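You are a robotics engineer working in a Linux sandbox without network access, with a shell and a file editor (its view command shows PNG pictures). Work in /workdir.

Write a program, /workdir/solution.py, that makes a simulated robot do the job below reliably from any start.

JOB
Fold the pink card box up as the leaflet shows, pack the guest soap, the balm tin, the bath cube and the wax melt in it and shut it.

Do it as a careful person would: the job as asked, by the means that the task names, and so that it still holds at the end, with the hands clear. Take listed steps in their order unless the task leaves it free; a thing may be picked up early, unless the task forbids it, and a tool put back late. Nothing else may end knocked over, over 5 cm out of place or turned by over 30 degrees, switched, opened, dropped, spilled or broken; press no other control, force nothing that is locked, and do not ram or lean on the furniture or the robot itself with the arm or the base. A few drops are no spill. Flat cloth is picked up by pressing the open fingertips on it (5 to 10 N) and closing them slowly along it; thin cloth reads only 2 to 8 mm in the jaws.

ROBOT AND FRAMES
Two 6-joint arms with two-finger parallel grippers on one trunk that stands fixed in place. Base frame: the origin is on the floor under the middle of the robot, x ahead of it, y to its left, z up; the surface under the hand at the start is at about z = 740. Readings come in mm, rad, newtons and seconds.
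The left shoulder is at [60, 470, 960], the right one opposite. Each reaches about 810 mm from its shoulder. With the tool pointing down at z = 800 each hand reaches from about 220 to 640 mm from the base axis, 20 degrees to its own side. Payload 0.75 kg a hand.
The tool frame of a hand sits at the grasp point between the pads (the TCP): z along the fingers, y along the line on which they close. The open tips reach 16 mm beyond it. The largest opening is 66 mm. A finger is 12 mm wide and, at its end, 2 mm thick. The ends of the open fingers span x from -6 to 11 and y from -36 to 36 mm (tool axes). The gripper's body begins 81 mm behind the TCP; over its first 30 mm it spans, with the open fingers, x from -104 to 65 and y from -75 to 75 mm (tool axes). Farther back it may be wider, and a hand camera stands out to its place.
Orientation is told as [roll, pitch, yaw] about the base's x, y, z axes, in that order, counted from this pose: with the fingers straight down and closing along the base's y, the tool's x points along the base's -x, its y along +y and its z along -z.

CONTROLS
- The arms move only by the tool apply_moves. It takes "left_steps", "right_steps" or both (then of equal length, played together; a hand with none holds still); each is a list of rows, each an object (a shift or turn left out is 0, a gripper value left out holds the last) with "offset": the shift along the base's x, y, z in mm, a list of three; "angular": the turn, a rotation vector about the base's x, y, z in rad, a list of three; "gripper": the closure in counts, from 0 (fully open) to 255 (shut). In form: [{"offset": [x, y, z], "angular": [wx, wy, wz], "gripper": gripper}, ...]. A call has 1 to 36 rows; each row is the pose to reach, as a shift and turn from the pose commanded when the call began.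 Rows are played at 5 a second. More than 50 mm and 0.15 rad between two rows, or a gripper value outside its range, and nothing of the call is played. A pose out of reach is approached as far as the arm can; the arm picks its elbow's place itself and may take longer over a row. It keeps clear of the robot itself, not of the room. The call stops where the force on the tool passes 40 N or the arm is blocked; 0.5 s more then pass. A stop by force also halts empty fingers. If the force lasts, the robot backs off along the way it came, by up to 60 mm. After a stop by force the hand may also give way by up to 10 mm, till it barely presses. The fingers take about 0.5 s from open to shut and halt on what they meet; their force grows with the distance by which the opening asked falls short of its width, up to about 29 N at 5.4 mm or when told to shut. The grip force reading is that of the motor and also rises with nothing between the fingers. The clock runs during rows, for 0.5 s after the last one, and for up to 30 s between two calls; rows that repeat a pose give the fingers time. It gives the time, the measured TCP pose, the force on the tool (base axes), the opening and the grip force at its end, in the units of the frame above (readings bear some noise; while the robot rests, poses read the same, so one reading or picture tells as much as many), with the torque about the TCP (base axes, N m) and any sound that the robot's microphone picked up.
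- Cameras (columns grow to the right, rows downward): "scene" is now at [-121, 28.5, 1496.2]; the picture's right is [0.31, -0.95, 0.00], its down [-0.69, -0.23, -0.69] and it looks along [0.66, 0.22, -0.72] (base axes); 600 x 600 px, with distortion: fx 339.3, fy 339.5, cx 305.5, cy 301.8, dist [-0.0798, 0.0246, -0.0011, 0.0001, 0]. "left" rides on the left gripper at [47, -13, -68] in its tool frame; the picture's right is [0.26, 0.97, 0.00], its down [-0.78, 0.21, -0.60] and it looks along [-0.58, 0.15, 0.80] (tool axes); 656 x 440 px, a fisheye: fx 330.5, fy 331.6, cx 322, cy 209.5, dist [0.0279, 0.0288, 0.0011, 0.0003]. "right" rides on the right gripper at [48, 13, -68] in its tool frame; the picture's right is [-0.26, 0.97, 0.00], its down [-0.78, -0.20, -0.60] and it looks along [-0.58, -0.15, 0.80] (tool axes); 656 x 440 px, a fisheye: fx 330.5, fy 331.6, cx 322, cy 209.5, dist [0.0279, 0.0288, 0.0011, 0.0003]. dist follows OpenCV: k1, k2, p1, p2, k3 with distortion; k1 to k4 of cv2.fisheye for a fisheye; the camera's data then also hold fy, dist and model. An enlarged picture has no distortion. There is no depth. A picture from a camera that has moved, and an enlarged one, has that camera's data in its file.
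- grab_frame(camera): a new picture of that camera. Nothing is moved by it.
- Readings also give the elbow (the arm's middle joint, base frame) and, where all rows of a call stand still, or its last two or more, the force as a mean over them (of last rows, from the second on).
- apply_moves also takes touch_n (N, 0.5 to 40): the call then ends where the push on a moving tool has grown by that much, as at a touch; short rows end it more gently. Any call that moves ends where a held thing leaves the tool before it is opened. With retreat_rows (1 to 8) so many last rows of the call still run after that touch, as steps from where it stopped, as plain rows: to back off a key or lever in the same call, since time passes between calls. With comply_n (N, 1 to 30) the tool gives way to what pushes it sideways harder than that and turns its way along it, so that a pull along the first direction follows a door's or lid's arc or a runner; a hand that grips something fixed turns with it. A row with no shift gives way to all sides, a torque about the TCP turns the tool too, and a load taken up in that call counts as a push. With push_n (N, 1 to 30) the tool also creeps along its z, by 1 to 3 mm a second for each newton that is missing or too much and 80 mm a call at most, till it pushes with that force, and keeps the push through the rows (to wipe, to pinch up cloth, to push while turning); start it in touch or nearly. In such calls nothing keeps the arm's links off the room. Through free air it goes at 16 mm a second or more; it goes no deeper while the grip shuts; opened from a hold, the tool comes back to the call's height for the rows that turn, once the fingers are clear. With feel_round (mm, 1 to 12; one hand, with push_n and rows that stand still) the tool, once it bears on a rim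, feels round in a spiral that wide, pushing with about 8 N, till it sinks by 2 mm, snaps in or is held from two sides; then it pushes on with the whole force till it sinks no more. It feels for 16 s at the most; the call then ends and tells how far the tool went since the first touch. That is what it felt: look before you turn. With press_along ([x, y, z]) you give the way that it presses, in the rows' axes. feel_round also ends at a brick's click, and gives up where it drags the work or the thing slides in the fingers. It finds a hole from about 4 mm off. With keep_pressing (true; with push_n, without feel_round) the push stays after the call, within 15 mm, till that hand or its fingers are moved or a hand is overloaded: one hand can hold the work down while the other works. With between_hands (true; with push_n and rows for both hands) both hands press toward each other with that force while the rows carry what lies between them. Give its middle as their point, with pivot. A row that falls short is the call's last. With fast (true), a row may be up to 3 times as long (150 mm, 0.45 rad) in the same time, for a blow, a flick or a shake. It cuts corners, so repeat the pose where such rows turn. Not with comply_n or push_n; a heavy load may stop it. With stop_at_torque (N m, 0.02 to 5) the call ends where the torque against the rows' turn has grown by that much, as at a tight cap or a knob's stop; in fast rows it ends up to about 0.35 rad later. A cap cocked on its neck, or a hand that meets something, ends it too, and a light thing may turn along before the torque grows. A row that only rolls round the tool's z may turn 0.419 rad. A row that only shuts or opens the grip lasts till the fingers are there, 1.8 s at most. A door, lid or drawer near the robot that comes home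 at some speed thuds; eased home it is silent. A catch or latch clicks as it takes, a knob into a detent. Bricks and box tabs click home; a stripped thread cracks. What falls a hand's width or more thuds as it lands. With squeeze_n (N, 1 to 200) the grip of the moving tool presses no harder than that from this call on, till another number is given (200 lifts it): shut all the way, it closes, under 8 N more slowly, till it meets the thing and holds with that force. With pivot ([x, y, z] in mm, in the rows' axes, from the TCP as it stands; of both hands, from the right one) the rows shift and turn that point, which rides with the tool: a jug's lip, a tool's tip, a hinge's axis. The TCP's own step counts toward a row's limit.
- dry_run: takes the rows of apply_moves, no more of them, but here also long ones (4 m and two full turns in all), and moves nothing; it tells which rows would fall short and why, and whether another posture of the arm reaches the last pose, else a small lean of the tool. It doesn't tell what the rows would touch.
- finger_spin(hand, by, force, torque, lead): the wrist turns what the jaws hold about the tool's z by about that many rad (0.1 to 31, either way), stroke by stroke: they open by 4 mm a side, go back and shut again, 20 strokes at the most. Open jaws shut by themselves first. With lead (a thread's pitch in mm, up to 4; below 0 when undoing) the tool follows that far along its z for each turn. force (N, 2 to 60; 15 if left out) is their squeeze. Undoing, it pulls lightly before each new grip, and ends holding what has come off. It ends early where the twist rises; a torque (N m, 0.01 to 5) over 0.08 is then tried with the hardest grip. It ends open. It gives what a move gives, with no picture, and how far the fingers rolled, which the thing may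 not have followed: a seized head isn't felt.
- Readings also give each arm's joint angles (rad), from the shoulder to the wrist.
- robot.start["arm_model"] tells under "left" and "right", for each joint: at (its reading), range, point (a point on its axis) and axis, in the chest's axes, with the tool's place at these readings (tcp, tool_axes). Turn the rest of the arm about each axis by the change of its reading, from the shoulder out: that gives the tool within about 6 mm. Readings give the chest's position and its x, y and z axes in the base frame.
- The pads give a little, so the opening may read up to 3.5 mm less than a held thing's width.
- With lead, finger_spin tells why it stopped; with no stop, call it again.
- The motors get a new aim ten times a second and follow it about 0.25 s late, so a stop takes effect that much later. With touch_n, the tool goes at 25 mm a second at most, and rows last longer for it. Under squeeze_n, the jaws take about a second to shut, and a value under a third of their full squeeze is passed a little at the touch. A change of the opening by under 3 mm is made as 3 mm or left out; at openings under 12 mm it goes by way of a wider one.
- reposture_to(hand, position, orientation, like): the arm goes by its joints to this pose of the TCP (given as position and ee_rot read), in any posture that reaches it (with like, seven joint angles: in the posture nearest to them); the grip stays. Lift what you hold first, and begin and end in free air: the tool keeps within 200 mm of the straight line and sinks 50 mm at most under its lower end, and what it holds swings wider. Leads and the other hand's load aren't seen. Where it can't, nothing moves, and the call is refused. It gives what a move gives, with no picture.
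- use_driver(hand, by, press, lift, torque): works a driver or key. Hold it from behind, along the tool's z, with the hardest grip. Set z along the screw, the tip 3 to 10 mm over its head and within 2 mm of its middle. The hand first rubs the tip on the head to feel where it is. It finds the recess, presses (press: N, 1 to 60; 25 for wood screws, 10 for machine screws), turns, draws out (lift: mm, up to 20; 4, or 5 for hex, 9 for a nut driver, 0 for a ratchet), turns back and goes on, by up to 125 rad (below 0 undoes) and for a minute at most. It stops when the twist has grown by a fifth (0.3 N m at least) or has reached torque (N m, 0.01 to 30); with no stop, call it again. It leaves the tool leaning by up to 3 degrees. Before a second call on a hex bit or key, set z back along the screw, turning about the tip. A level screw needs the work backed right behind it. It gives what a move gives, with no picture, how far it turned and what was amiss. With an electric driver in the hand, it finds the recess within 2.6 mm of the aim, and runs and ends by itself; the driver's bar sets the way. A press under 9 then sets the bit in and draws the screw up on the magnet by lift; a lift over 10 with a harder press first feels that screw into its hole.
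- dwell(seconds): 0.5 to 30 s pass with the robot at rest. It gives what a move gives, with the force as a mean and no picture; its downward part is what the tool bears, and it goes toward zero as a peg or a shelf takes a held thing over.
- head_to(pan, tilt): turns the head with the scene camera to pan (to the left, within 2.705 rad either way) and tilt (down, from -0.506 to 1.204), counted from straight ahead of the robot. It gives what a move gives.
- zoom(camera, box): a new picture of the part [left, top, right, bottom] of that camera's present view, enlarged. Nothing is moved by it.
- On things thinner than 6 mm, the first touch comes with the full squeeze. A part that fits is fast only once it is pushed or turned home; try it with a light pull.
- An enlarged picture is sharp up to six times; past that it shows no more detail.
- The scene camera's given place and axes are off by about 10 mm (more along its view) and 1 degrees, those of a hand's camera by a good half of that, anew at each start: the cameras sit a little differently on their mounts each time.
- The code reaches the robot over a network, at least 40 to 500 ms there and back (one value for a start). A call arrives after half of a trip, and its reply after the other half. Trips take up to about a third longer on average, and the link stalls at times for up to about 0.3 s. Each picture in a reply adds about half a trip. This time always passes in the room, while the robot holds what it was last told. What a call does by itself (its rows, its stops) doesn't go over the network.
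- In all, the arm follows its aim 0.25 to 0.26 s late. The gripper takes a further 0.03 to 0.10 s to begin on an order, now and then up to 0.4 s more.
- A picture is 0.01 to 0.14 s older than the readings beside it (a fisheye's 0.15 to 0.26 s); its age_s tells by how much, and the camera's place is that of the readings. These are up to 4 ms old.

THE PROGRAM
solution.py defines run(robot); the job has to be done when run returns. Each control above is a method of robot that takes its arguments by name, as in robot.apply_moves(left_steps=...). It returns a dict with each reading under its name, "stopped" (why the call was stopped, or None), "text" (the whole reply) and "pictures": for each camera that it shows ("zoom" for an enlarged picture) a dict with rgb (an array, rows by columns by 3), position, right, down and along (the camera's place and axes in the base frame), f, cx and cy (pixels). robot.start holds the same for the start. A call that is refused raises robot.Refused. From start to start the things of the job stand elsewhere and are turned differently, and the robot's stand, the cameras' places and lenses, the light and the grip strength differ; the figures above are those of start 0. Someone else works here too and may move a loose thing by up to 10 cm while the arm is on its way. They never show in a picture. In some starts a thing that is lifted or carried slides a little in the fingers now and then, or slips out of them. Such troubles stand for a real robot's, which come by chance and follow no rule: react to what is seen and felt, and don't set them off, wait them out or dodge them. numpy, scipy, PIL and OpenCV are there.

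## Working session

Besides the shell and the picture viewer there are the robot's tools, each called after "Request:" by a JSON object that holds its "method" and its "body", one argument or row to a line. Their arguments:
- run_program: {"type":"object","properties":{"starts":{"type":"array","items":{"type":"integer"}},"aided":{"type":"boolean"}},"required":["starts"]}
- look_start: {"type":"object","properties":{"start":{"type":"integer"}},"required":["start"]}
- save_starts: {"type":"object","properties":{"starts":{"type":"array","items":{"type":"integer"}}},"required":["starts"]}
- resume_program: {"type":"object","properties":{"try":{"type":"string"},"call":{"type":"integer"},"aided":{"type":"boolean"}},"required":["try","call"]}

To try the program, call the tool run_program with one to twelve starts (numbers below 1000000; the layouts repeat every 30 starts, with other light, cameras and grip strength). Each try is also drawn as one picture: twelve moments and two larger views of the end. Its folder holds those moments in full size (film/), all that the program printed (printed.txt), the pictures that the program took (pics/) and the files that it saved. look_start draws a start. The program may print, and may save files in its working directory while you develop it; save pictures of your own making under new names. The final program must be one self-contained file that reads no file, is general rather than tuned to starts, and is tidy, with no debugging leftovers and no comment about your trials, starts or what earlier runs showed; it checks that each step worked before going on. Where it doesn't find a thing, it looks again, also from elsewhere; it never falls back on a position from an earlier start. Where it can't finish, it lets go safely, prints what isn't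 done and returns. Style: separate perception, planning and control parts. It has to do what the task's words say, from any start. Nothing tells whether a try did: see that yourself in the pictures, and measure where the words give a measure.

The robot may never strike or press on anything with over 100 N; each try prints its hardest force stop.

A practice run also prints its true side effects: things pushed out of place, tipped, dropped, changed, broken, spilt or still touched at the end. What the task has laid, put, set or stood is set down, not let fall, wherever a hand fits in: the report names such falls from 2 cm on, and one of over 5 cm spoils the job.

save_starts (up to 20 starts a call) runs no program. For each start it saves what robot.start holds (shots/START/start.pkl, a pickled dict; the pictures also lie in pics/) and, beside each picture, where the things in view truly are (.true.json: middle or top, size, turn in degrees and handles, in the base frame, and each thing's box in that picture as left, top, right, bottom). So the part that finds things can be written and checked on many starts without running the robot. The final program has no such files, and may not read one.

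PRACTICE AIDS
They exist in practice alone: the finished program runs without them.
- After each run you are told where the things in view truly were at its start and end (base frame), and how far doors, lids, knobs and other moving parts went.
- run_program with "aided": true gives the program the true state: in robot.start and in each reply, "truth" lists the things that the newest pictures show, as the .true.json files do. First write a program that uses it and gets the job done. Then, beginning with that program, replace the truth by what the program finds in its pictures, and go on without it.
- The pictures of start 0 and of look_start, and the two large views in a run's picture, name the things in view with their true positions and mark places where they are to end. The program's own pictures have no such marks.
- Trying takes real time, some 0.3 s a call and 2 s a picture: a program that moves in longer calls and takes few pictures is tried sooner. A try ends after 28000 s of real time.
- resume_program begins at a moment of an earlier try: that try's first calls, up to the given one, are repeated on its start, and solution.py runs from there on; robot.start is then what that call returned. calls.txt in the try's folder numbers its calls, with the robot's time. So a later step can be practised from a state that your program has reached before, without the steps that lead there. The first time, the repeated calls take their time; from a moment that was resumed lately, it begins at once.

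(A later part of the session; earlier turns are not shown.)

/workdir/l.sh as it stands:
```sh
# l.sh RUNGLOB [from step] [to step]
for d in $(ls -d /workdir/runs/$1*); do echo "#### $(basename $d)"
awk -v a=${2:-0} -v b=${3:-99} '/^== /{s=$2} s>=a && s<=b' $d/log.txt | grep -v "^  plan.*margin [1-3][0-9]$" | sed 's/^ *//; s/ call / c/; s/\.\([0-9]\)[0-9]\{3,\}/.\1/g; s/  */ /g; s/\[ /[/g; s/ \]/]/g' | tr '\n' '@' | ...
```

View /workdir/tmp/a.png

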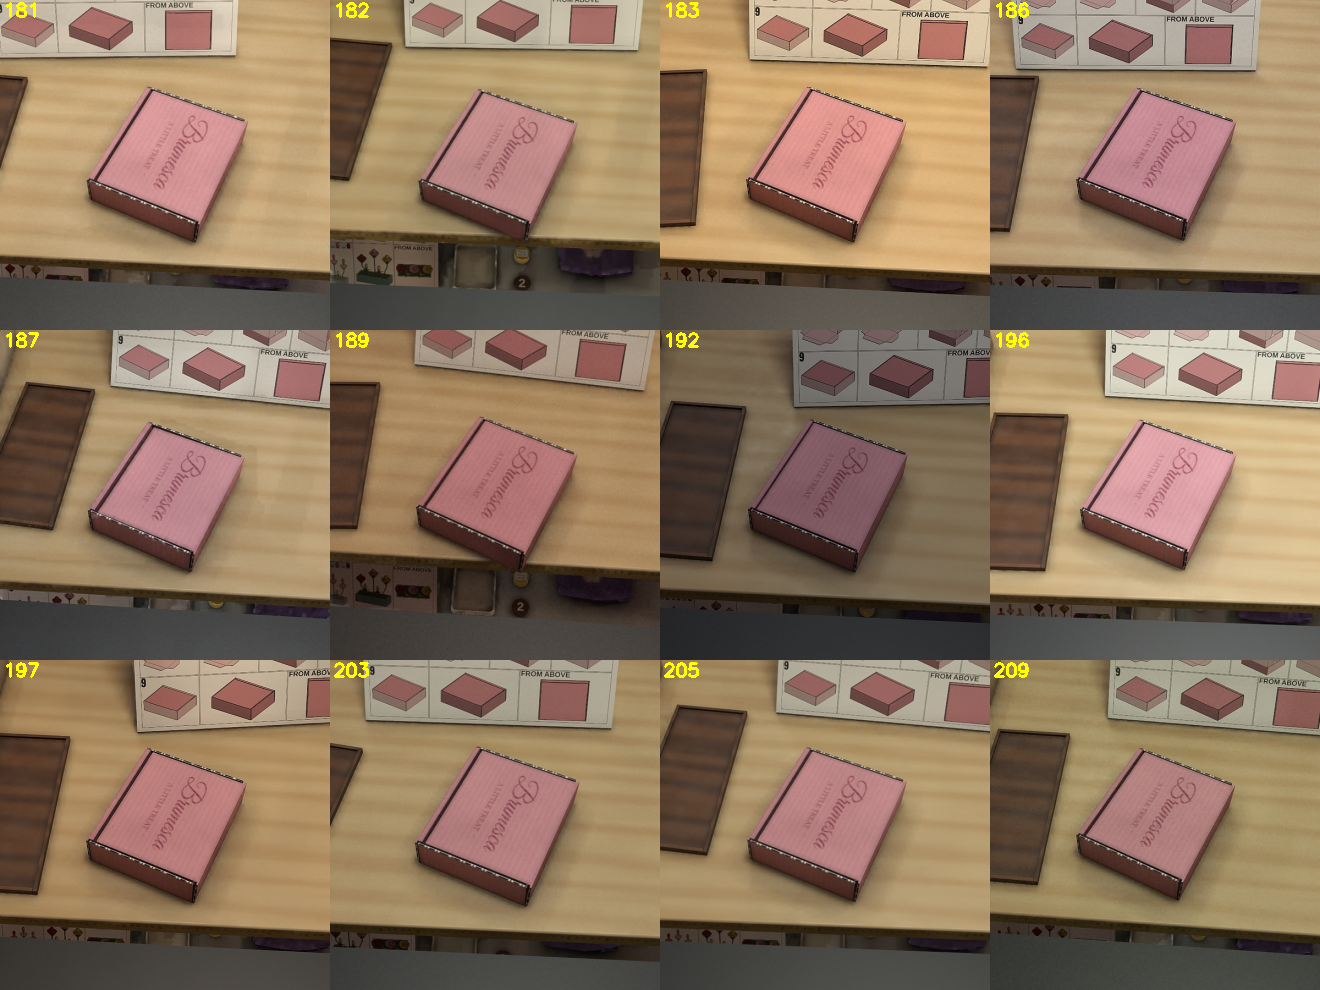

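```bash
cd /workdir && bash l.sh 115_start187 1 21 | cut -c1-900; bash l.sh 115_start183 6 6 | cut -c1-900
```

```text
#### 115_start187
== 1 c37 t 108.7 ; 42 (366,-48,31.0) 
== 2 c42 t 128.6 ; 45 (367,-49,31.1)  ; F47l=33 ; 52 (367,-50,31.1) L=5  ; 59 (368,-51,31.0) L=28 
== 3 c59 t 160.9 ; 65 (367,-47,30.3) tilt=10 L=10  ; grip left 2.2 lag 1.9 ; 72 (368,-45,30.3) tilt=-0 L=20 fs=56  ; 74 (370,-45,30.2) tilt=21  ; grip right 2.7 lag 2.5 ; 82 (371,-40,31.0) tilt=-0 L=14 ns=55  ; 84 (370,-40,31.0) 
== 4 c84 t 225.5 ; 88 (371,-40,31.0)  ; 95 (371,-40,31.0) ns=82 nfe=-32 nbe=-31 
== 5 c95 t 249.6 ; F99l=33 ; 102 (371,-39,31.0) fs=86 ffe=-37 fbe=-38 
== 6 c102 t 268.4 ; grip left 2.0 lag 0.9 ; 108 (371,-39,30.8) nfe=76 
== 7 c108 t 291.5 ; grip left 2.0 lag 1.7 ; 114 (372,-39,30.8) ffe=78 
== 8 c114 t 310.9 ; 119 (370,-42,30.6)  ; 126 (370,-43,30.5) L=28  ; 132 (370,-41,30.4) tilt=10 L=10  ; grip left 4.2 lag 0.6 ; 138 (371,-39,30.7) tilt=-0 F=16 T=15 I=16 L=20  ; 141 (371,-38,30.8) F=20 T=56 I=6 ERR T+14 
== 9 c141 t 376.5 ; text: stopped in row 6 (left hand): the force on the tool passed its limit at 40 N (the readings are from after the stop); the commanded pose is now the measured one ; !! SETBACK stopped in row 6 (left hand): the force on the tool passed its limit at 40 N (the readings are from after the stop); the commanded pose is now the measured one ; 149 (371,-39,30.7) F=25 T=52 I=2 q0.89 ; 157 (363,-58,27.6) q0.84 ; 162 (363,-58,27.6) q0.86 ; 167 (364,-58,27.6) F=45 T=45 I=6 
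== 10 c167 t 442.0 ; 176 (365,-60,27.5) F=76 T=62 I=33 fs=87 ns=85 nfe=84 ERR F-15 T-7 ffe-19 nfe-14  ; width 9.8 ; text: heard: click, click ; width 10.9 heard: click, click ; 185 (366,-59,27.7) T=80 I=100 fs=91 ffe=90 ns=89 nfe=90 ERR F-14 
== 11 c185 t 468.8 ; grip left 8.4 lag 0.8 ; 192 (410,-0,-21.7) F=90 
== 12 c192 t 486.1 ; 196 (411,-0,-21.7)  ; grip left 2.0 lag 0.4 ; 202 (410,0,-21.9) nbe=85 
== 13 c202 t 519.2 ; plan left (1, 38, 60, 180) margin 6 ; 208 (409,-2,-21.9)  ; grip right 2.0 lag 1.0 ; 214 (412,-6,-23.0) fbe=84 fbe~ ; 216 (412,-6,-23.0) fbe~
== 14 c216 t 560.8
== 15 c216 t 560.8 ; 221 (411,-2,-23.6)  ; grip right 2.0 lag 2.0 ; 227 (411,-2,-23.8) B=24 L=27 
== 16 c227 t 585.6 ; grip right 2.0 lag 2.5 ; 234 (410,-3,-23.9) fw=56 
== 17 c234 t 605.0 ; grip right 2.0 lag 2.7 ; 243 (410,-3,-23.6) B=3 L=6 nw=87 
== 18 c243 t 633.0 ; grip right 2.0 lag 1.9 ; 250 (410,-3,-23.7) fw=91 
== 19 c250 t 653.5 ; grip right 2.2 lag 3.6 ; 260 (408,-4,-24.2) B=25 L=17 P=47 q0.85
== 20 c260 t 673.4 ; 264 (406,-1,-24.0) q0.88 ; treat guest soap [399.4 250.7 768.] 88.0 1.54 ; treat balm tin [463.9 223.7 765.] 0.0 1.43 ; treat bath cube [532.9 246.2 770.] 76.0 1.53 ; treat wax melt [598.9 220.7 764.] 92.0 1.40 ; treat guest soap [399.9 252.7 768.] 84.0 1.53 ; held guest soap 39.3 ; put 39.3 1.1 ; treat balm tin [467.4 224.2 765.] 0.0 1.66 ; held balm tin 40.7 ; put 40.6 1.9 ; plan left (0, 90, 10, -1) margin 9 ; treat bath cube [533.4 249.7 770.] 76.0 1.64 ; held bath cube 37.2 ; put 37.2 2.9 ; treat wax melt [599.4 222.7 764.] 92.0 1.45 ; held wax melt 35.3 ; put 35.3 1.5 ; 307 (406,-1,-24.1) q0.87 ; treat guest soap [351.4 -19.3 768.] 64.0 1.45 ; treat balm tin [421.9 -44.8 765.] 0.0 1.58 ; treat bath cube [450.4 6.2 770.] 68.0 1.47 ; treat wax melt [379.9 45.2 764.] 64.0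 1.38
== 21 c308 t 786.9 ; 313 (407,0,-23.9) B=89 L=64 ERR I+6  ; lag 5.9 ; 323 (406,5,-23.0) L=93 P=88 ERR I+7 L~
#### 115_start183
== 6 c112 t 270.6 ; grip left 1.8 lag 1.9 ; text: stopped in row 30 (left hand): the torque grew by the amount asked; the commanded pose is now the measured one ; !! SETBACK stopped in row 30 (left hand): the torque grew by the amount asked; the commanded pose is now the measured one ; 120 (393,-52,29.7) nfe=49  ; 125 (377,-41,30.1)  ; 128 (378,-41,30.1)  ; grip left 2.0 lag 0.4 ; 134 (378,-41,30.0) nfe=76 
```

```bash
cd /workdir && cp old/final_115.py solution.py && wc -l solution.py && grep -c "log(\|spy(\|open(" solution.py
```

```text
2649 solution.py
1
```

Request:
{"method": "run_program", "body": {
  "starts": [210,212,214,217,221,224,228,231,232,234,236,238]
}}

```text
start 210: the program ran to its end; ended at 827 s after 319 calls; force stops 0; side effects: none; picture: runs/116_start210/film.png
truly, at the start (base frame, mm): pink card box middle [493.0, -20.0, 741.0], turned -171.0 degrees; guest soap middle [393.0, 302.0, 757.0], turned -89.0 degrees; pink card box inside top [493.0, -22.0, 743.0], turned -171.0 degrees; balm tin middle [460.0, 276.0, 755.0], turned -93.0 degrees; bath cube middle [528.0, 303.0, 758.0], turned -100.0 degrees; wax melt middle [594.0, 279.0, 755.0], turned -87.0 degrees; pink card box right side middle [372.0, -40.0, 741.0], turned to 0.0 degrees (shut 90.0, open 0.0); pink card box right front ear middle [355.0, 67.0, 741.0], turned to -0.0 degrees (shut 90.0, open 0.0); pink card box right back ear middle [390.0, -145.0, 741.0], turned to 0.0 degrees (shut 90.0, open 0.0); treat tray middle [492.0, 281.0, 745.0], turned -93.0 degrees; pink card box front wall middle [476.0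, 86.0, 741.0], turned to -0.0 degrees (shut 90.0, open 0.0); pink card box wall top middle [471.0, 114.0, 741.0], turned to -0.0 degrees (shut 90.0, open 0.0); pink card box back wall middle [510.0, -126.0, 741.0], turned to -0.0 degrees (shut 90.0, open 0.0); pink card box inner wall middle [467.0, 142.0, 741.0], turned to -0.0 degrees (shut 90.0, open 0.0); pink card box right lid wing middle [417.0, -248.0, 741.0], turned to 0.0 degrees (shut 90.0, open 0.0); pink card box left side middle [614.0, 0.0, 741.0], turned to 0.0 degrees (shut 90.0, open 0.0)
truly, at the end (base frame, mm): pink card box middle [408.0, 3.0, 741.0], turned 158.0 degrees; wax melt middle [382.0, 45.0, 752.0], turned -115.0 degrees; treat tray middle [492.0, 281.0, 745.0], turned -93.0 degrees; purple t-shirt middle [675.0, 494.0, 780.0], its own corners (two of the hem, then the upper outer ends) [[671.0, 414.0, 746.0], [652.0, 489.0, 745.0], [773.0, 510.0, 745.0], [602.0, 433.0, 747.0]], the middle of its top edge [727.0, 584.0, 745.0], 17% lying open; blue jeans middle [681.0, -565.0, 780.0], its own corners (two of the hem, then the upper outer ends) [[550.0, -588.0, 785.0], [656.0, -664.0, 769.0], [760.0, -664.0, 746.0], [707.0, -566.0, 750.0]], the middle of its top edge [765.0, -579.0, 745.0], 22% lying open; pink card box wall top middle [438.0, 76.0, 793.0], turned to 81.5 degrees (shut 90.0, open 0.0); orders basket middle [685.0, -565.0, 782.0], turned 0.0 degrees; pink card box back wall middle [377.0, -73.0, 767.0], turned to 87.5 degrees (shut 90.0, open 0.0); returns basket middle [685.0, 485.0, 782.0], turned 0.0 degrees; pink card box front wall middle [439.0, 79.0, 767.0], turned to 89.5 degrees (shut 90.0, open 0.0); pink card box inner wall middle [437.0, 73.0, 768.0],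 turned to 98.1 degrees (shut 90.0, open 0.0); pink card box lid flap middle [435.0, 68.0, 770.0], turned to 86.3 degrees (shut 90.0, open 0.0); pink card box right side middle [319.0, 40.0, 767.0], turned to 89.3 degrees (shut 90.0, open 0.0); pink card box right lid wing middle [321.0, 35.0, 772.0], turned to 88.4 degrees (shut 90.0, open 0.0); pink card box right back ear middle [315.0, -43.0, 767.0], turned to 89.6 degrees (shut 90.0, open 0.0)
truly, parts that move: pink card box right side turns from 90 (shut) to 0 (open) degrees: 0 at the start, 0 to 160.7 on the way, 89.3 at the end; pink card box right front ear turns from 90 (shut) to 0 (open) degrees: -0 at the start, -76.8 to 146.9 on the way, 89.6 at the end; pink card box right back ear turns from 90 (shut) to 0 (open) degrees: 0 at the start, -76.8 to 162.6 on the way, 89.6 at the end; pink card box front wall turns from 90 (shut) to 0 (open) degrees: -0 at the start, -0 to 91.4 on the way, 89.5 at the end; pink card box wall top turns from 90 (shut) to 0 (open) degrees: -0 at the start, -0.1 to 98.4 on the way, 81.5 at the end; pink card box back wall turns from 90 (shut) to 0 (open) degrees: -0 at the start, -3.4 to 87.5 on the way, 87.5 at the end; pink card box inner wall turns from 90 (shut) to 0 (open) degrees: -0 at the start, -0 to 109.9 on the way, 98.1 at the end; pink card box right lid wing turns from 90 (shut) to 0 (open) degrees: 0 at the start, 0 to 168.8 on the way, 88.4 at the end

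start 212: the program ran to its end; ended at 753 s after 308 calls; force stops 0; side effects: none; picture: runs/116_start212/film.png
truly, at the start (base frame, mm): pink card box middle [438.0, -58.0, 741.0], turned 169.0 degrees; guest soap middle [637.0, 255.0, 757.0], turned 89.0 degrees; pink card box inside top [438.0, -60.0, 743.0], turned 169.0 degrees; balm tin middle [571.0, 283.0, 755.0], turned 85.0 degrees; bath cube middle [502.0, 259.0, 758.0], turned 78.0 degrees; wax melt middle [436.0, 285.0, 755.0], turned 91.0 degrees; pink card box right side middle [318.0, -36.0, 741.0], turned to -0.0 degrees (shut 90.0, open 0.0); pink card box right back ear middle [299.0, -141.0, 741.0], turned to 0.0 degrees (shut 90.0, open 0.0); pink card box back wall middle [418.0, -164.0, 741.0], turned to -0.0 degrees (shut 90.0, open 0.0); pink card box right front ear middle [338.0, 70.0, 741.0], turned to -0.0 degrees (shut 90.0, open 0.0); pink card box front wall middle [458.0, 47.0, 741.0], turned to -0.0 degrees (shut 90.0, open 0.0); pink card box wall top middle [463.0, 76.0, 741.0], turned to -0.0 degrees (shut 90.0, open 0.0); pink card box right lid wing middle [289.0, -247.0, 741.0], turned to 0.0 degrees (shut 90.0, open 0.0); treat tray middle [538.0, 280.0, 745.0], turned 85.0 degrees; pink card box lid middle [400.0, -264.0, 741.0], turned to 0.0 degrees (shut 90.0, open 0.0); pink card box inner wall middle [468.0, 104.0, 741.0], turned to -0.0 degrees (shut 90.0, open 0.0)
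truly, at the end (base frame, mm): pink card box middle [410.0, 3.0, 741.0], turned 156.0 degrees; wax melt middle [385.0, 47.0, 752.0], turned 65.0 degrees; treat tray middle [538.0, 280.0, 745.0], turned 85.0 degrees; purple t-shirt middle [675.0, 494.0, 780.0], its own corners (two of the hem, then the upper outer ends) [[671.0, 414.0, 746.0], [652.0, 489.0, 745.0], [773.0, 510.0, 745.0], [602.0, 433.0, 747.0]], the middle of its top edge [727.0, 584.0, 745.0], 17% lying open; blue jeans middle [681.0, -565.0, 780.0], its own corners (two of the hem, then the upper outer ends) [[550.0, -588.0, 785.0], [656.0, -664.0, 769.0], [760.0, -664.0, 746.0], [707.0, -566.0, 750.0]], the middle of its top edge [765.0, -579.0, 745.0], 22% lying open; pink card box wall top middle [442.0, 75.0, 793.0], turned to 79.3 degrees (shut 90.0, open 0.0); orders basket middle [685.0, -565.0, 782.0], turned 0.0 degrees; returns basket middle [685.0, 485.0, 782.0], turned 0.0 degrees; pink card box front wall middle [443.0, 78.0, 767.0], turned to 89.5 degrees (shut 90.0, open 0.0); pink card box back wall middle [376.0, -72.0, 767.0], turned to 87.5 degrees (shut 90.0, open 0.0); pink card box inner wall middle [440.0, 72.0, 769.0], turned to 99.7 degrees (shut 90.0, open 0.0); pink card box lid flap middle [439.0, 67.0, 770.0], turned to 86.9 degrees (shut 90.0, open 0.0); pink card box right side middle [322.0, 43.0, 767.0], turned to 89.3 degrees (shut 90.0, open 0.0); pink card box right lid wing middle [324.0, 37.0, 772.0], turned to 87.9 degrees (shut 90.0, open 0.0); pink card box right back ear middle [316.0, -41.0, 767.0], turned to 89.6 degrees (shut 90.0, open 0.0)
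truly, parts that move: pink card box right side turns from 90 (shut) to 0 (open) degrees: -0 at the start, -0 to 160.7 on the way, 89.3 at the end; pink card box right back ear turns from 90 (shut) to 0 (open) degrees: 0 at the start, -76 to 162.4 on the way, 89.6 at the end; pink card box back wall turns from 90 (shut) to 0 (open) degrees: -0 at the start, -2.8 to 87.5 on the way, 87.5 at the end; pink card box right front ear turns from 90 (shut) to 0 (open) degrees: -0 at the start, -76.1 to 147.9 on the way, 89.6 at the end; pink card box front wall turns from 90 (shut) to 0 (open) degrees: -0 at the start, -0 to 91.6 on the way, 89.5 at the end; pink card box wall top turns from 90 (shut) to 0 (open) degrees: -0 at the start, -0.2 to 97.3 on the way, 79.3 at the end; pink card box right lid wing turns from 90 (shut) to 0 (open) degrees: 0 at the start, 0 to 169.2 on the way, 87.9 at the end; pink card box lid turns from 90 (shut) to 0 (open) degrees: 0 at the start, -0.1 to 92.9 on the way, 92.9 at the end

start 214: the program ran to its end; ended at 799 s after 316 calls; force stops 0; side effects: none; picture: runs/116_start214/film.png
truly, at the start (base frame, mm): pink card box middle [402.0, -102.0, 741.0], turned -177.0 degrees; guest soap middle [331.0, 250.0, 757.0], turned -91.0 degrees; pink card box inside top [402.0, -104.0, 743.0], turned -177.0 degrees; balm tin middle [397.0, 222.0, 755.0], turned -95.0 degrees; bath cube middle [465.0, 247.0, 758.0], turned -102.0 degrees; wax melt middle [532.0, 222.0, 755.0], turned -89.0 degrees; pink card box right side middle [280.0, -109.0, 741.0], turned to 0.0 degrees (shut 90.0, open 0.0); pink card box front wall middle [395.0, 5.0, 741.0], turned to -0.0 degrees (shut 90.0, open 0.0); pink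 card box right front ear middle [274.0, -2.0, 741.0], turned to -0.0 degrees (shut 90.0, open 0.0); pink card box wall top middle [394.0, 34.0, 741.0], turned to -0.0 degrees (shut 90.0, open 0.0); pink card box back wall middle [408.0, -209.0, 741.0], turned to -0.0 degrees (shut 90.0, open 0.0); pink card box right back ear middle [286.0, -216.0, 741.0], turned to 0.0 degrees (shut 90.0, open 0.0); pink card box inner wall middle [392.0, 62.0, 741.0], turned to -0.0 degrees (shut 90.0, open 0.0); pink card box left side middle [524.0, -95.0, 741.0], turned to 0.0 degrees (shut 90.0, open 0.0); pink card box left front ear middle [517.0, 13.0, 741.0], turned to -0.0 degrees (shut 90.0, open 0.0); treat tray middle [430.0, 226.0, 745.0], turned -95.0 degrees
truly, at the end (base frame, mm): pink card box middle [406.0, 1.0, 741.0], turned 157.0 degrees; wax melt middle [382.0, 47.0, 752.0], turned -113.0 degrees; treat tray middle [430.0, 226.0, 745.0], turned -95.0 degrees; purple t-shirt middle [625.0, 444.0, 780.0], its own corners (two of the hem, then the upper outer ends) [[621.0, 364.0, 746.0], [602.0, 439.0, 745.0], [723.0, 460.0, 745.0], [552.0, 383.0, 747.0]], the middle of its top edge [677.0, 534.0, 745.0], 17% lying open; returns basket middle [635.0, 435.0, 782.0], turned 0.0 degrees; blue jeans middle [631.0, -615.0, 780.0], its own corners (two of the hem, then the upper outer ends) [[500.0, -638.0, 785.0], [606.0, -714.0, 769.0], [710.0, -714.0, 746.0], [657.0, -616.0, 750.0]], the middle of its top edge [715.0, -629.0, 745.0], 22% lying open; orders basket middle [635.0, -615.0, 782.0], turned 0.0 degrees; pink card box wall top middle [436.0, 74.0, 793.0], turned to 80.4 degrees (shut 90.0, open 0.0); pink card box back wall middle [374.0, -75.0, 767.0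], turned to 87.5 degrees (shut 90.0, open 0.0); pink card box front wall middle [437.0, 77.0, 767.0], turned to 89.5 degrees (shut 90.0, open 0.0); pink card box inner wall middle [434.0, 70.0, 769.0], turned to 98.7 degrees (shut 90.0, open 0.0); pink card box lid flap middle [433.0, 66.0, 771.0], turned to 87.0 degrees (shut 90.0, open 0.0); pink card box right side middle [316.0, 39.0, 767.0], turned to 89.3 degrees (shut 90.0, open 0.0); pink card box right lid wing middle [319.0, 33.0, 772.0], turned to 89.0 degrees (shut 90.0, open 0.0); pink card box right back ear middle [312.0, -45.0, 767.0], turned to 89.7 degrees (shut 90.0, open 0.0)
truly, parts that move: pink card box right side turns from 90 (shut) to 0 (open) degrees: 0 at the start, 0 to 161.2 on the way, 89.3 at the end; pink card box front wall turns from 90 (shut) to 0 (open) degrees: -0 at the start, -0.1 to 92 on the way, 89.5 at the end; pink card box right front ear turns from 90 (shut) to 0 (open) degrees: -0 at the start, -78.8 to 150.5 on the way, 89.6 at the end; pink card box wall top turns from 90 (shut) to 0 (open) degrees: -0 at the start, -0.3 to 96.5 on the way, 80.4 at the end; pink card box back wall turns from 90 (shut) to 0 (open) degrees: -0 at the start, -2.5 to 90.5 on the way, 87.5 at the end; pink card box right back ear turns from 90 (shut) to 0 (open) degrees: 0 at the start, -78.8 to 162.8 on the way, 89.7 at the end; pink card box inner wall turns from 90 (shut) to 0 (open) degrees: -0 at the start, -0 to 109.8 on the way, 98.7 at the end; pink card box left side turns from 90 (shut) to 0 (open) degrees: 0 at the start, 0 to 160.5 on the way, 89.1 at the end

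start 217: the program ran to its end; ended at 404 s after 140 calls; force stops 1, the hardest at 40 N; side effects: none; picture: runs/116_start217/film.png
truly, at the start (base frame, mm): pink card box middle [408.0, -66.0, 741.0], turned -180.0 degrees; guest soap middle [395.0, 257.0, 757.0], turned -91.0 degrees; pink card box inside top [408.0, -68.0, 743.0], turned -180.0 degrees; balm tin middle [461.0, 229.0, 755.0], turned -95.0 degrees; bath cube middle [529.0, 253.0, 758.0], turned -102.0 degrees; wax melt middle [595.0, 227.0, 755.0], turned -89.0 degrees; pink card box right side middle [286.0, -67.0, 741.0], turned to 0.0 degrees (shut 90.0, open 0.0); treat tray middle [493.0, 232.0, 745.0], turned -95.0 degrees; pink card box right back ear middle [287.0, -174.0, 741.0], turned to 0.0 degrees (shut 90.0, open 0.0); pink card box back wall middle [409.0, -174.0, 741.0], turned to -0.0 degrees (shut 90.0, open 0.0); pink card box right front ear middle [286.0, 40.0, 741.0], turned to -0.0 degrees (shut 90.0, open 0.0); pink card box front wall middle [408.0, 41.0, 741.0], turned to -0.0 degrees (shut 90.0, open 0.0); pink card box wall top middle [408.0, 70.0, 741.0], turned to -0.0 degrees (shut 90.0, open 0.0); pink card box inner wall middle [408.0, 98.0, 741.0], turned to -0.0 degrees (shut 90.0, open 0.0); pink card box left side middle [531.0, -66.0, 741.0], turned to 0.0 degrees (shut 90.0, open 0.0); pink card box left back ear middle [531.0, -173.0, 741.0], turned to 0.0 degrees (shut 90.0, open 0.0)
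truly, at the end (base frame, mm): pink card box middle [359.0, -58.0, 742.0], turned -148.0 degrees; guest soap middle [395.0, 257.0, 757.0], turned -91.0 degrees; pink card box inside top [360.0, -59.0, 743.0], turned -148.0 degrees; balm tin middle [461.0, 229.0, 755.0], turned -95.0 degrees; bath cube middle [529.0, 253.0, 758.0], turned -102.0 degrees; wax melt middle [595.0, 227.0, 755.0], turned -89.0 degrees; pink card box right lid wing middle [375.0, -295.0, 762.0], turned to 0.1 degrees (shut 90.0, open 0.0); pink card box lid flap middle [518.0, -313.0, 787.0], turned to 1.3 degrees (shut 90.0, open 0.0); pink card box right back ear middle [312.0, -213.0, 742.0], turned to 0.2 degrees (shut 90.0, open 0.0); pink card box lid middle [468.0, -233.0, 761.0], turned to 15.1 degrees (shut 90.0, open 0.0); treat tray middle [493.0, 232.0, 745.0], turned -95.0 degrees; purple t-shirt middle [625.0, 444.0, 780.0], its own corners (two of the hem, then the upper outer ends) [[621.0, 364.0, 746.0], [602.0, 439.0, 745.0], [723.0, 460.0, 745.0], [552.0, 383.0, 747.0]], the middle of its top edge [677.0, 534.0, 745.0], 17% lying open; pink card box back wall middle [416.0, -149.0, 742.0], turned to -0.1 degrees (shut 90.0, open 0.0); returns basket middle [635.0, 435.0, 782.0], turned 0.0 degrees; blue jeans middle [631.0, -615.0, 780.0], its own corners (two of the hem, then the upper outer ends) [[500.0, -638.0, 785.0], [606.0, -714.0, 769.0], [710.0, -714.0, 746.0], [657.0, -616.0, 750.0]], the middle of its top edge [715.0, -629.0, 745.0], 22% lying open; pink card box right side middle [255.0, -122.0, 742.0], turned to 0.1 degrees (shut 90.0, open 0.0)
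truly, parts that move: pink card box right side turns from 90 (shut) to 0 (open) degrees: 0 at the start, 0 to 0.1 on the way, 0.1 at the end; pink card box right back ear turns from 90 (shut) to 0 (open) degrees: 0 at the start, 0 to 0.2 on the way, 0.2 at the end; pink card box back wall turns from 90 (shut) to 0 (open) degrees: -0 at the start, -2.9 to -0 on the way, -0.1 at the end; pink card box right front ear turns from 90 (shut) to 0 (open) degrees: -0 at the start, -0 to -0 on the way, 0 at the end; pink card box front wall turns from 90 (shut) to 0 (open) degrees: -0 at the start, -0.4 to 0.4 on the way, 0 at the end; pink card box wall top turns from 90 (shut) to 0 (open) degrees: -0 at the start, -0.2 to -0 on the way, -0.1 at the end; pink card box inner wall turns from 90 (shut) to 0 (open) degrees: -0 at the start, -0 to 0.4 on the way, 0.1 at the end; pink card box left side turns from 90 (shut) to 0 (open) degrees: 0 at the start, 0 to 0.3 on the way, 0.3 at the end
Not done: folding the near side, and all that comes after it.

start 221: the program ran to its end; ended at 739 s after 305 calls; force stops 0; side effects: none; picture: runs/116_start221/film.png
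truly, at the start (base frame, mm): pink card box middle [440.0, -47.0, 741.0], turned 160.0 degrees; guest soap middle [343.0, 299.0, 757.0], turned -92.0 degrees; pink card box inside top [439.0, -49.0, 743.0], turned 160.0 degrees; balm tin middle [408.0, 270.0, 755.0], turned -96.0 degrees; bath cube middle [477.0, 293.0, 758.0], turned -103.0 degrees; wax melt middle [543.0, 265.0, 755.0], turned -90.0 degrees; treat tray middle [441.0, 272.0, 745.0], turned -96.0 degrees; pink card box right side middle [325.0, -5.0, 741.0], turned to 0.0 degrees (shut 90.0, open 0.0); pink card box right front ear middle [362.0, 96.0, 741.0], turned to -0.0 degrees (shut 90.0, open 0.0); pink card box right back ear middle [288.0, -105.0, 741.0], turned to 0.0 degrees (shut 90.0, open 0.0); pink card box front wall middle [477.0, 54.0, 741.0], turned to -0.0 degrees (shut 90.0, open 0.0); pink card box back wall middle [403.0, -148.0, 741.0], turned to -0.0 degrees (shut 90.0, open 0.0); pink card box wall top middle [487.0, 81.0, 741.0], turned to -0.0 degrees (shut 90.0, open 0.0); purple t-shirt middle [625.0, 494.0, 780.0], its own corners (two of the hem, then the upper outer ends) [[621.0, 414.0, 746.0], [602.0, 489.0, 745.0], [723.0, 510.0, 745.0], [552.0, 433.0, 747.0]], the middle of its top edge [677.0, 584.0, 745.0], 17% lying open; pink card box inner wall middle [497.0, 107.0, 741.0], turned to -0.0 degrees (shut 90.0, open 0.0); returns basket middle [635.0, 485.0, 782.0], turned 0.0 degrees
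truly, at the end (base frame, mm): pink card box middle [418.0, -1.0, 741.0], turned 157.0 degrees; wax melt middle [393.0, 44.0, 752.0], turned -115.0 degrees; treat tray middle [441.0, 272.0, 745.0], turned -96.0 degrees; purple t-shirt middle [625.0, 494.0, 780.0], its own corners (two of the hem, then the upper outer ends) [[621.0, 414.0, 746.0], [602.0, 489.0, 745.0], [723.0, 510.0, 745.0], [552.0, 433.0, 747.0]], the middle of its top edge [677.0, 584.0, 745.0], 17% lying open; blue jeans middle [631.0, -565.0, 780.0], its own corners (two of the hem, then the upper outer ends) [[500.0, -588.0, 785.0], [606.0, -664.0, 769.0], [710.0, -664.0, 746.0], [657.0, -566.0, 750.0]], the middle of its top edge [715.0, -579.0, 745.0], 22% lying open; orders basket middle [635.0, -565.0, 782.0], turned 0.0 degrees; returns basket middle [635.0, 485.0, 782.0], turned 0.0 degrees; pink card box back wall middle [386.0, -77.0, 767.0], turned to 87.5 degrees (shut 90.0, open 0.0); pink card box wall top middle [449.0, 71.0, 793.0], turned to 81.1 degrees (shut 90.0, open 0.0); pink card box front wall middle [450.0, 74.0, 767.0], turned to 89.5 degrees (shut 90.0, open 0.0); pink card box inner wall middle [448.0, 68.0, 768.0], turned to 98.0 degrees (shut 90.0, open 0.0); pink card box lid flap middle [446.0, 63.0, 770.0], turned to 86.9 degrees (shut 90.0, open 0.0); pink card box right side middle [329.0, 37.0, 767.0], turned to 89.3 degrees (shut 90.0, open 0.0); pink card box right back ear middle [325.0, -46.0, 767.0], turned to 89.7 degrees (shut 90.0, open 0.0); pink card box right lid wing middle [331.0, 32.0, 772.0], turned to 87.9 degrees (shut 90.0, open 0.0)
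truly, parts that move: pink card box right side turns from 90 (shut) to 0 (open) degrees: 0 at the start, 0 to 160.9 on the way, 89.3 at the end; pink card box right front ear turns from 90 (shut) to 0 (open) degrees: -0 at the start, -77.6 to 148.8 on the way, 89.6 at the end; pink card box right back ear turns from 90 (shut) to 0 (open) degrees: 0 at the start, -77.6 to 162.7 on the way, 89.7 at the end; pink card box front wall turns from 90 (shut) to 0 (open) degrees: -0 at the start, -0.2 to 92.1 on the way, 89.5 at the end; pink card box back wall turns from 90 (shut) to 0 (open) degrees: -0 at the start, -2.5 to 90.1 on the way, 87.5 at the end; pink card box wall top turns from 90 (shut) to 0 (open) degrees: -0 at the start, -0.1 to 97.8 on the way, 81.1 at the end; pink card box inner wall turns from 90 (shut) to 0 (open) degrees: -0 at the start, -0 to 111.2 on the way, 98 at the end; pink card box lid flap turns from 90 (shut) to 0 (open) degrees: 0 at the start, 0 to 99.3 on the way, 86.9 at the end

start 224: the program ran to its end; ended at 797 s after 315 calls; force stops 0; side effects: none; picture: runs/116_start224/film.png
truly, at the start (base frame, mm): pink card box middle [395.0, -88.0, 741.0], turned -161.0 degrees; guest soap middle [331.0, 253.0, 757.0], turned -91.0 degrees; pink card box inside top [396.0, -89.0, 743.0], turned -161.0 degrees; balm tin middle [397.0, 226.0, 755.0], turned -95.0 degrees; bath cube middle [465.0, 250.0, 758.0], turned -102.0 degrees; wax melt middle [531.0, 225.0, 755.0], turned -89.0 degrees; treat tray middle [429.0, 229.0, 745.0], turned -95.0 degrees; pink card box inner wall middle [342.0, 68.0, 741.0], turned to -0.0 degrees (shut 90.0, open 0.0); pink card box right front ear middle [245.0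, -26.0, 741.0], turned to -0.0 degrees (shut 90.0, open 0.0); pink card box front wall middle [360.0, 14.0, 741.0], turned to -0.0 degrees (shut 90.0, open 0.0); pink card box wall top middle [351.0, 41.0, 741.0], turned to -0.0 degrees (shut 90.0, open 0.0); pink card box left front ear middle [476.0, 54.0, 741.0], turned to -0.0 degrees (shut 90.0, open 0.0); pink card box right side middle [280.0, -127.0, 741.0], turned to 0.0 degrees (shut 90.0, open 0.0); purple t-shirt middle [625.0, 444.0, 780.0], its own corners (two of the hem, then the upper outer ends) [[621.0, 364.0, 746.0], [602.0, 439.0, 745.0], [723.0, 460.0, 745.0], [552.0, 383.0, 747.0]], the middle of its top edge [677.0, 534.0, 745.0], 17% lying open; returns basket middle [635.0, 435.0, 782.0], turned 0.0 degrees; pink card box right back ear middle [315.0, -228.0, 741.0], turned to 0.0 degrees (shut 90.0, open 0.0)
truly, at the end (base frame, mm): pink card box middle [408.0, -7.0, 741.0], turned 156.0 degrees; guest soap middle [355.0, -24.0, 754.0], turned -114.0 degrees; pink card box inside top [407.0, -8.0, 743.0], turned 156.0 degrees; balm tin middle [428.0, -56.0, 752.0], turned -120.0 degrees; bath cube middle [454.0, 2.0, 755.0], turned -112.0 degrees; wax melt middle [382.0, 37.0, 752.0], turned -115.0 degrees; pink card box lid flap middle [299.0, -248.0, 858.0], turned to 45.7 degrees (shut 90.0, open 0.0); pink card box left lid wing middle [414.0, -216.0, 816.0], turned to 91.8 degrees (shut 90.0, open 0.0); pink card box lid middle [327.0, -185.0, 797.0], turned to 13.8 degrees (shut 90.0, open 0.0); treat tray middle [429.0, 229.0, 745.0], turned -95.0 degrees; pink card box right lid wing middle [246.0, -140.0, 816.0], turned to 89.8 degrees (shut 90.0, open 0.0); purple t-shirt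 middle [625.0, 444.0, 780.0], its own corners (two of the hem, then the upper outer ends) [[621.0, 364.0, 746.0], [602.0, 439.0, 745.0], [723.0, 460.0, 745.0], [552.0, 383.0, 747.0]], the middle of its top edge [677.0, 534.0, 745.0], 17% lying open; returns basket middle [635.0, 435.0, 782.0], turned 0.0 degrees; blue jeans middle [631.0, -615.0, 780.0], its own corners (two of the hem, then the upper outer ends) [[500.0, -638.0, 785.0], [606.0, -714.0, 769.0], [710.0, -714.0, 746.0], [657.0, -616.0, 750.0]], the middle of its top edge [715.0, -629.0, 745.0], 22% lying open; orders basket middle [635.0, -615.0, 782.0], turned 0.0 degrees; pink card box right front ear middle [378.0, 93.0, 768.0], turned to 89.6 degrees (shut 90.0, open 0.0)
truly, parts that move: pink card box inner wall turns from 90 (shut) to 0 (open) degrees: -0 at the start, -0 to 111.8 on the way, 99.4 at the end; pink card box right front ear turns from 90 (shut) to 0 (open) degrees: -0 at the start, -78.9 to 150.6 on the way, 89.6 at the end; pink card box front wall turns from 90 (shut) to 0 (open) degrees: -0 at the start, -0 to 92 on the way, 89.5 at the end; pink card box wall top turns from 90 (shut) to 0 (open) degrees: -0 at the start, -0.1 to 96.7 on the way, 79.6 at the end; pink card box left front ear turns from 90 (shut) to 0 (open) degrees: -0 at the start, -76.2 to 149.3 on the way, 89.6 at the end; pink card box right side turns from 90 (shut) to 0 (open) degrees: 0 at the start, 0 to 161.4 on the way, 88.7 at the end; pink card box right back ear turns from 90 (shut) to 0 (open) degrees: 0 at the start, -78.8 to 162.4 on the way, 85 at the end; pink card box right lid wing turns from 90 (shut) to 0 (open) degrees: 0 at the start, 0 to 171.1 on the way, 89.8 at the end
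Not done: folding the back wall and lid, and all that comes after it.

start 228: the program ran to its end; ended at 777 s after 313 calls; force stops 0; side effects: none; picture: runs/116_start228/film.png
truly, at the start (base frame, mm): pink card box middle [485.0, -6.0, 741.0], turned 169.0 degrees; guest soap middle [389.0, 300.0, 757.0], turned -95.0 degrees; pink card box inside top [484.0, -8.0, 743.0], turned 169.0 degrees; balm tin middle [453.0, 268.0, 755.0], turned -99.0 degrees; bath cube middle [523.0, 287.0, 758.0], turned -106.0 degrees; wax melt middle [587.0, 257.0, 755.0], turned -93.0 degrees; pink card box right side middle [365.0, 17.0, 741.0], turned to 0.0 degrees (shut 90.0, open 0.0); pink card box right back ear middle [345.0, -88.0, 741.0], turned to 0.0 degrees (shut 90.0, open 0.0); pink card box right front ear middle [385.0, 123.0, 741.0], turned to -0.0 degrees (shut 90.0, open 0.0); treat tray middle [485.0, 269.0, 745.0], turned -99.0 degrees; pink card box right lid wing middle [335.0, -194.0, 741.0], turned to 0.0 degrees (shut 90.0, open 0.0); pink card box back wall middle [465.0, -111.0, 741.0], turned to -0.0 degrees (shut 90.0, open 0.0); pink card box front wall middle [505.0, 99.0, 741.0], turned to -0.0 degrees (shut 90.0, open 0.0); pink card box lid middle [445.0, -212.0, 741.0], turned to 0.0 degrees (shut 90.0, open 0.0); pink card box wall top middle [510.0, 128.0, 741.0], turned to -0.0 degrees (shut 90.0, open 0.0); pink card box inner wall middle [516.0, 156.0, 741.0], turned to -0.0 degrees (shut 90.0, open 0.0)
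truly, at the end (base frame, mm): pink card box middle [405.0, -2.0, 741.0], turned 155.0 degrees; wax melt middle [379.0, 40.0, 752.0], turned -115.0 degrees; treat tray middle [485.0, 269.0, 745.0], turned -99.0 degrees; purple t-shirt middle [675.0, 494.0, 780.0], its own corners (two of the hem, then the upper outer ends) [[671.0, 414.0, 746.0], [652.0, 489.0, 745.0], [773.0, 510.0, 745.0], [602.0, 433.0, 747.0]], the middle of its top edge [727.0, 584.0, 745.0], 17% lying open; pink card box wall top middle [437.0, 69.0, 793.0], turned to 79.3 degrees (shut 90.0, open 0.0); blue jeans middle [681.0, -565.0, 780.0], its own corners (two of the hem, then the upper outer ends) [[550.0, -588.0, 785.0], [656.0, -664.0, 769.0], [760.0, -664.0, 746.0], [707.0, -566.0, 750.0]], the middle of its top edge [765.0, -579.0, 745.0], 22% lying open; pink card box back wall middle [370.0, -77.0, 767.0], turned to 87.5 degrees (shut 90.0, open 0.0); returns basket middle [685.0, 485.0, 782.0], turned 0.0 degrees; pink card box front wall middle [439.0, 72.0, 767.0], turned to 89.5 degrees (shut 90.0, open 0.0); orders basket middle [685.0, -565.0, 782.0], turned 0.0 degrees; pink card box inner wall middle [436.0, 66.0, 769.0], turned to 99.7 degrees (shut 90.0, open 0.0); pink card box lid flap middle [434.0, 62.0, 770.0], turned to 86.9 degrees (shut 90.0, open 0.0); pink card box right side middle [317.0, 38.0, 767.0], turned to 89.3 degrees (shut 90.0, open 0.0); pink card box right lid wing middle [319.0, 33.0, 772.0], turned to 89.2 degrees (shut 90.0, open 0.0); pink card box right back ear middle [310.0, -45.0, 767.0], turned to 89.7 degrees (shut 90.0, open 0.0)
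truly, parts that move: pink card box right side turns from 90 (shut) to 0 (open) degrees: 0 at the start, 0 to 160.1 on the way, 89.3 at the end; pink card box right back ear turns from 90 (shut) to 0 (open) degrees: 0 at the start, -74.2 to 162.4 on the way, 89.7 at the end; pink card box right front ear turns from 90 (shut) to 0 (open) degrees: -0 at the start, -74.3 to 147.1 on the way, 89.6 at the end; pink card box right lid wing turns from 90 (shut) to 0 (open) degrees: 0 at the start, 0 to 171.4 on the way, 89.2 at the end; pink card box back wall turns from 90 (shut) to 0 (open) degrees: -0 at the start, -3.1 to 87.5 on the way, 87.5 at the end; pink card box front wall turns from 90 (shut) to 0 (open) degrees: -0 at the start, -0.1 to 91.9 on the way, 89.5 at the end; pink card box lid turns from 90 (shut) to 0 (open) degrees: 0 at the start, -0.1 to 92.8 on the way, 92.8 at the end; pink card box wall top turns from 90 (shut) to 0 (open) degrees: -0 at the start, -0.1 to 93.7 on the way, 79.3 at the end

start 231: the program ran to its end; ended at 862 s after 306 calls; force stops 0; side effects: none; picture: runs/116_start231/film.png
truly, at the start (base frame, mm): pink card box middle [479.0, -20.0, 741.0], turned -173.0 degrees; guest soap middle [389.0, 281.0, 757.0], turned -87.0 degrees; pink card box inside top [479.0, -22.0, 743.0], turned -173.0 degrees; balm tin middle [456.0, 258.0, 755.0], turned -91.0 degrees; bath cube middle [523.0, 286.0, 758.0], turned -98.0 degrees; wax melt middle [590.0, 264.0, 755.0], turned -85.0 degrees; treat tray middle [488.0, 263.0, 745.0], turned -91.0 degrees; pink card box right side middle [358.0, -35.0, 741.0], turned to 0.0 degrees (shut 90.0, open 0.0); pink card box right back ear middle [371.0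, -141.0, 741.0], turned to 0.0 degrees (shut 90.0, open 0.0); pink card box right front ear middle [344.0, 72.0, 741.0], turned to -0.0 degrees (shut 90.0, open 0.0); pink card box back wall middle [492.0, -126.0, 741.0], turned to -0.0 degrees (shut 90.0, open 0.0); pink card box inner wall middle [458.0, 143.0, 741.0], turned to -0.0 degrees (shut 90.0, open 0.0); pink card box front wall middle [465.0, 87.0, 741.0], turned to -0.0 degrees (shut 90.0, open 0.0); pink card box right lid wing middle [395.0, -245.0, 741.0], turned to 0.0 degrees (shut 90.0, open 0.0); pink card box wall top middle [462.0, 115.0, 741.0], turned to -0.0 degrees (shut 90.0, open 0.0); purple t-shirt middle [675.0, 494.0, 780.0], its own corners (two of the hem, then the upper outer ends) [[671.0, 414.0, 746.0], [652.0, 489.0, 745.0], [773.0, 510.0, 745.0], [602.0, 433.0, 747.0]], the middle of its top edge [727.0, 584.0, 745.0], 17% lying open
truly, at the end (base frame, mm): pink card box middle [413.0, 8.0, 741.0], turned 157.0 degrees; wax melt middle [384.0, 49.0, 752.0], turned -112.0 degrees; treat tray middle [488.0, 263.0, 745.0], turned -91.0 degrees; blue jeans middle [681.0, -565.0, 780.0], its own corners (two of the hem, then the upper outer ends) [[550.0, -588.0, 785.0], [656.0, -664.0, 769.0], [760.0, -664.0, 746.0], [707.0, -566.0, 750.0]], the middle of its top edge [765.0, -579.0, 745.0], 22% lying open; orders basket middle [685.0, -565.0, 782.0], turned 0.0 degrees; purple t-shirt middle [675.0, 494.0, 780.0], its own corners (two of the hem, then the upper outer ends) [[671.0, 414.0, 746.0], [652.0, 489.0, 745.0], [773.0, 510.0, 745.0], [602.0, 433.0, 747.0]], the middle of its top edge [727.0, 584.0, 745.0], 17% lying open; pink card box wall top middle [443.0, 80.0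, 793.0], turned to 80.1 degrees (shut 90.0, open 0.0); pink card box back wall middle [381.0, -68.0, 767.0], turned to 87.5 degrees (shut 90.0, open 0.0); pink card box front wall middle [444.0, 83.0, 767.0], turned to 89.5 degrees (shut 90.0, open 0.0); returns basket middle [685.0, 485.0, 782.0], turned 0.0 degrees; pink card box inner wall middle [441.0, 77.0, 769.0], turned to 99.1 degrees (shut 90.0, open 0.0); pink card box lid flap middle [439.0, 73.0, 771.0], turned to 86.9 degrees (shut 90.0, open 0.0); pink card box right side middle [323.0, 45.0, 767.0], turned to 89.3 degrees (shut 90.0, open 0.0); pink card box right lid wing middle [327.0, 39.0, 773.0], turned to 91.7 degrees (shut 90.0, open 0.0); pink card box right back ear middle [319.0, -38.0, 767.0], turned to 89.7 degrees (shut 90.0, open 0.0)
truly, parts that move: pink card box right side turns from 90 (shut) to 0 (open) degrees: 0 at the start, 0 to 160.8 on the way, 89.3 at the end; pink card box right back ear turns from 90 (shut) to 0 (open) degrees: 0 at the start, -77.4 to 162.3 on the way, 89.7 at the end; pink card box right front ear turns from 90 (shut) to 0 (open) degrees: -0 at the start, -77.4 to 149.2 on the way, 89.6 at the end; pink card box back wall turns from 90 (shut) to 0 (open) degrees: -0 at the start, -2.6 to 87.5 on the way, 87.5 at the end; pink card box inner wall turns from 90 (shut) to 0 (open) degrees: -0 at the start, -0 to 110.3 on the way, 99.1 at the end; pink card box front wall turns from 90 (shut) to 0 (open) degrees: -0 at the start, -0.1 to 91.5 on the way, 89.5 at the end; pink card box right lid wing turns from 90 (shut) to 0 (open) degrees: 0 at the start, 0 to 172 on the way, 91.7 at the end; pink card box wall top turns from 90 (shut) to 0 (open) degrees: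 -0 at the start, -0.1 to 97.3 on the way, 80.1 at the end

start 232: the program ran to its end; ended at 809 s after 313 calls; force stops 0; side effects: none; picture: runs/116_start232/film.png
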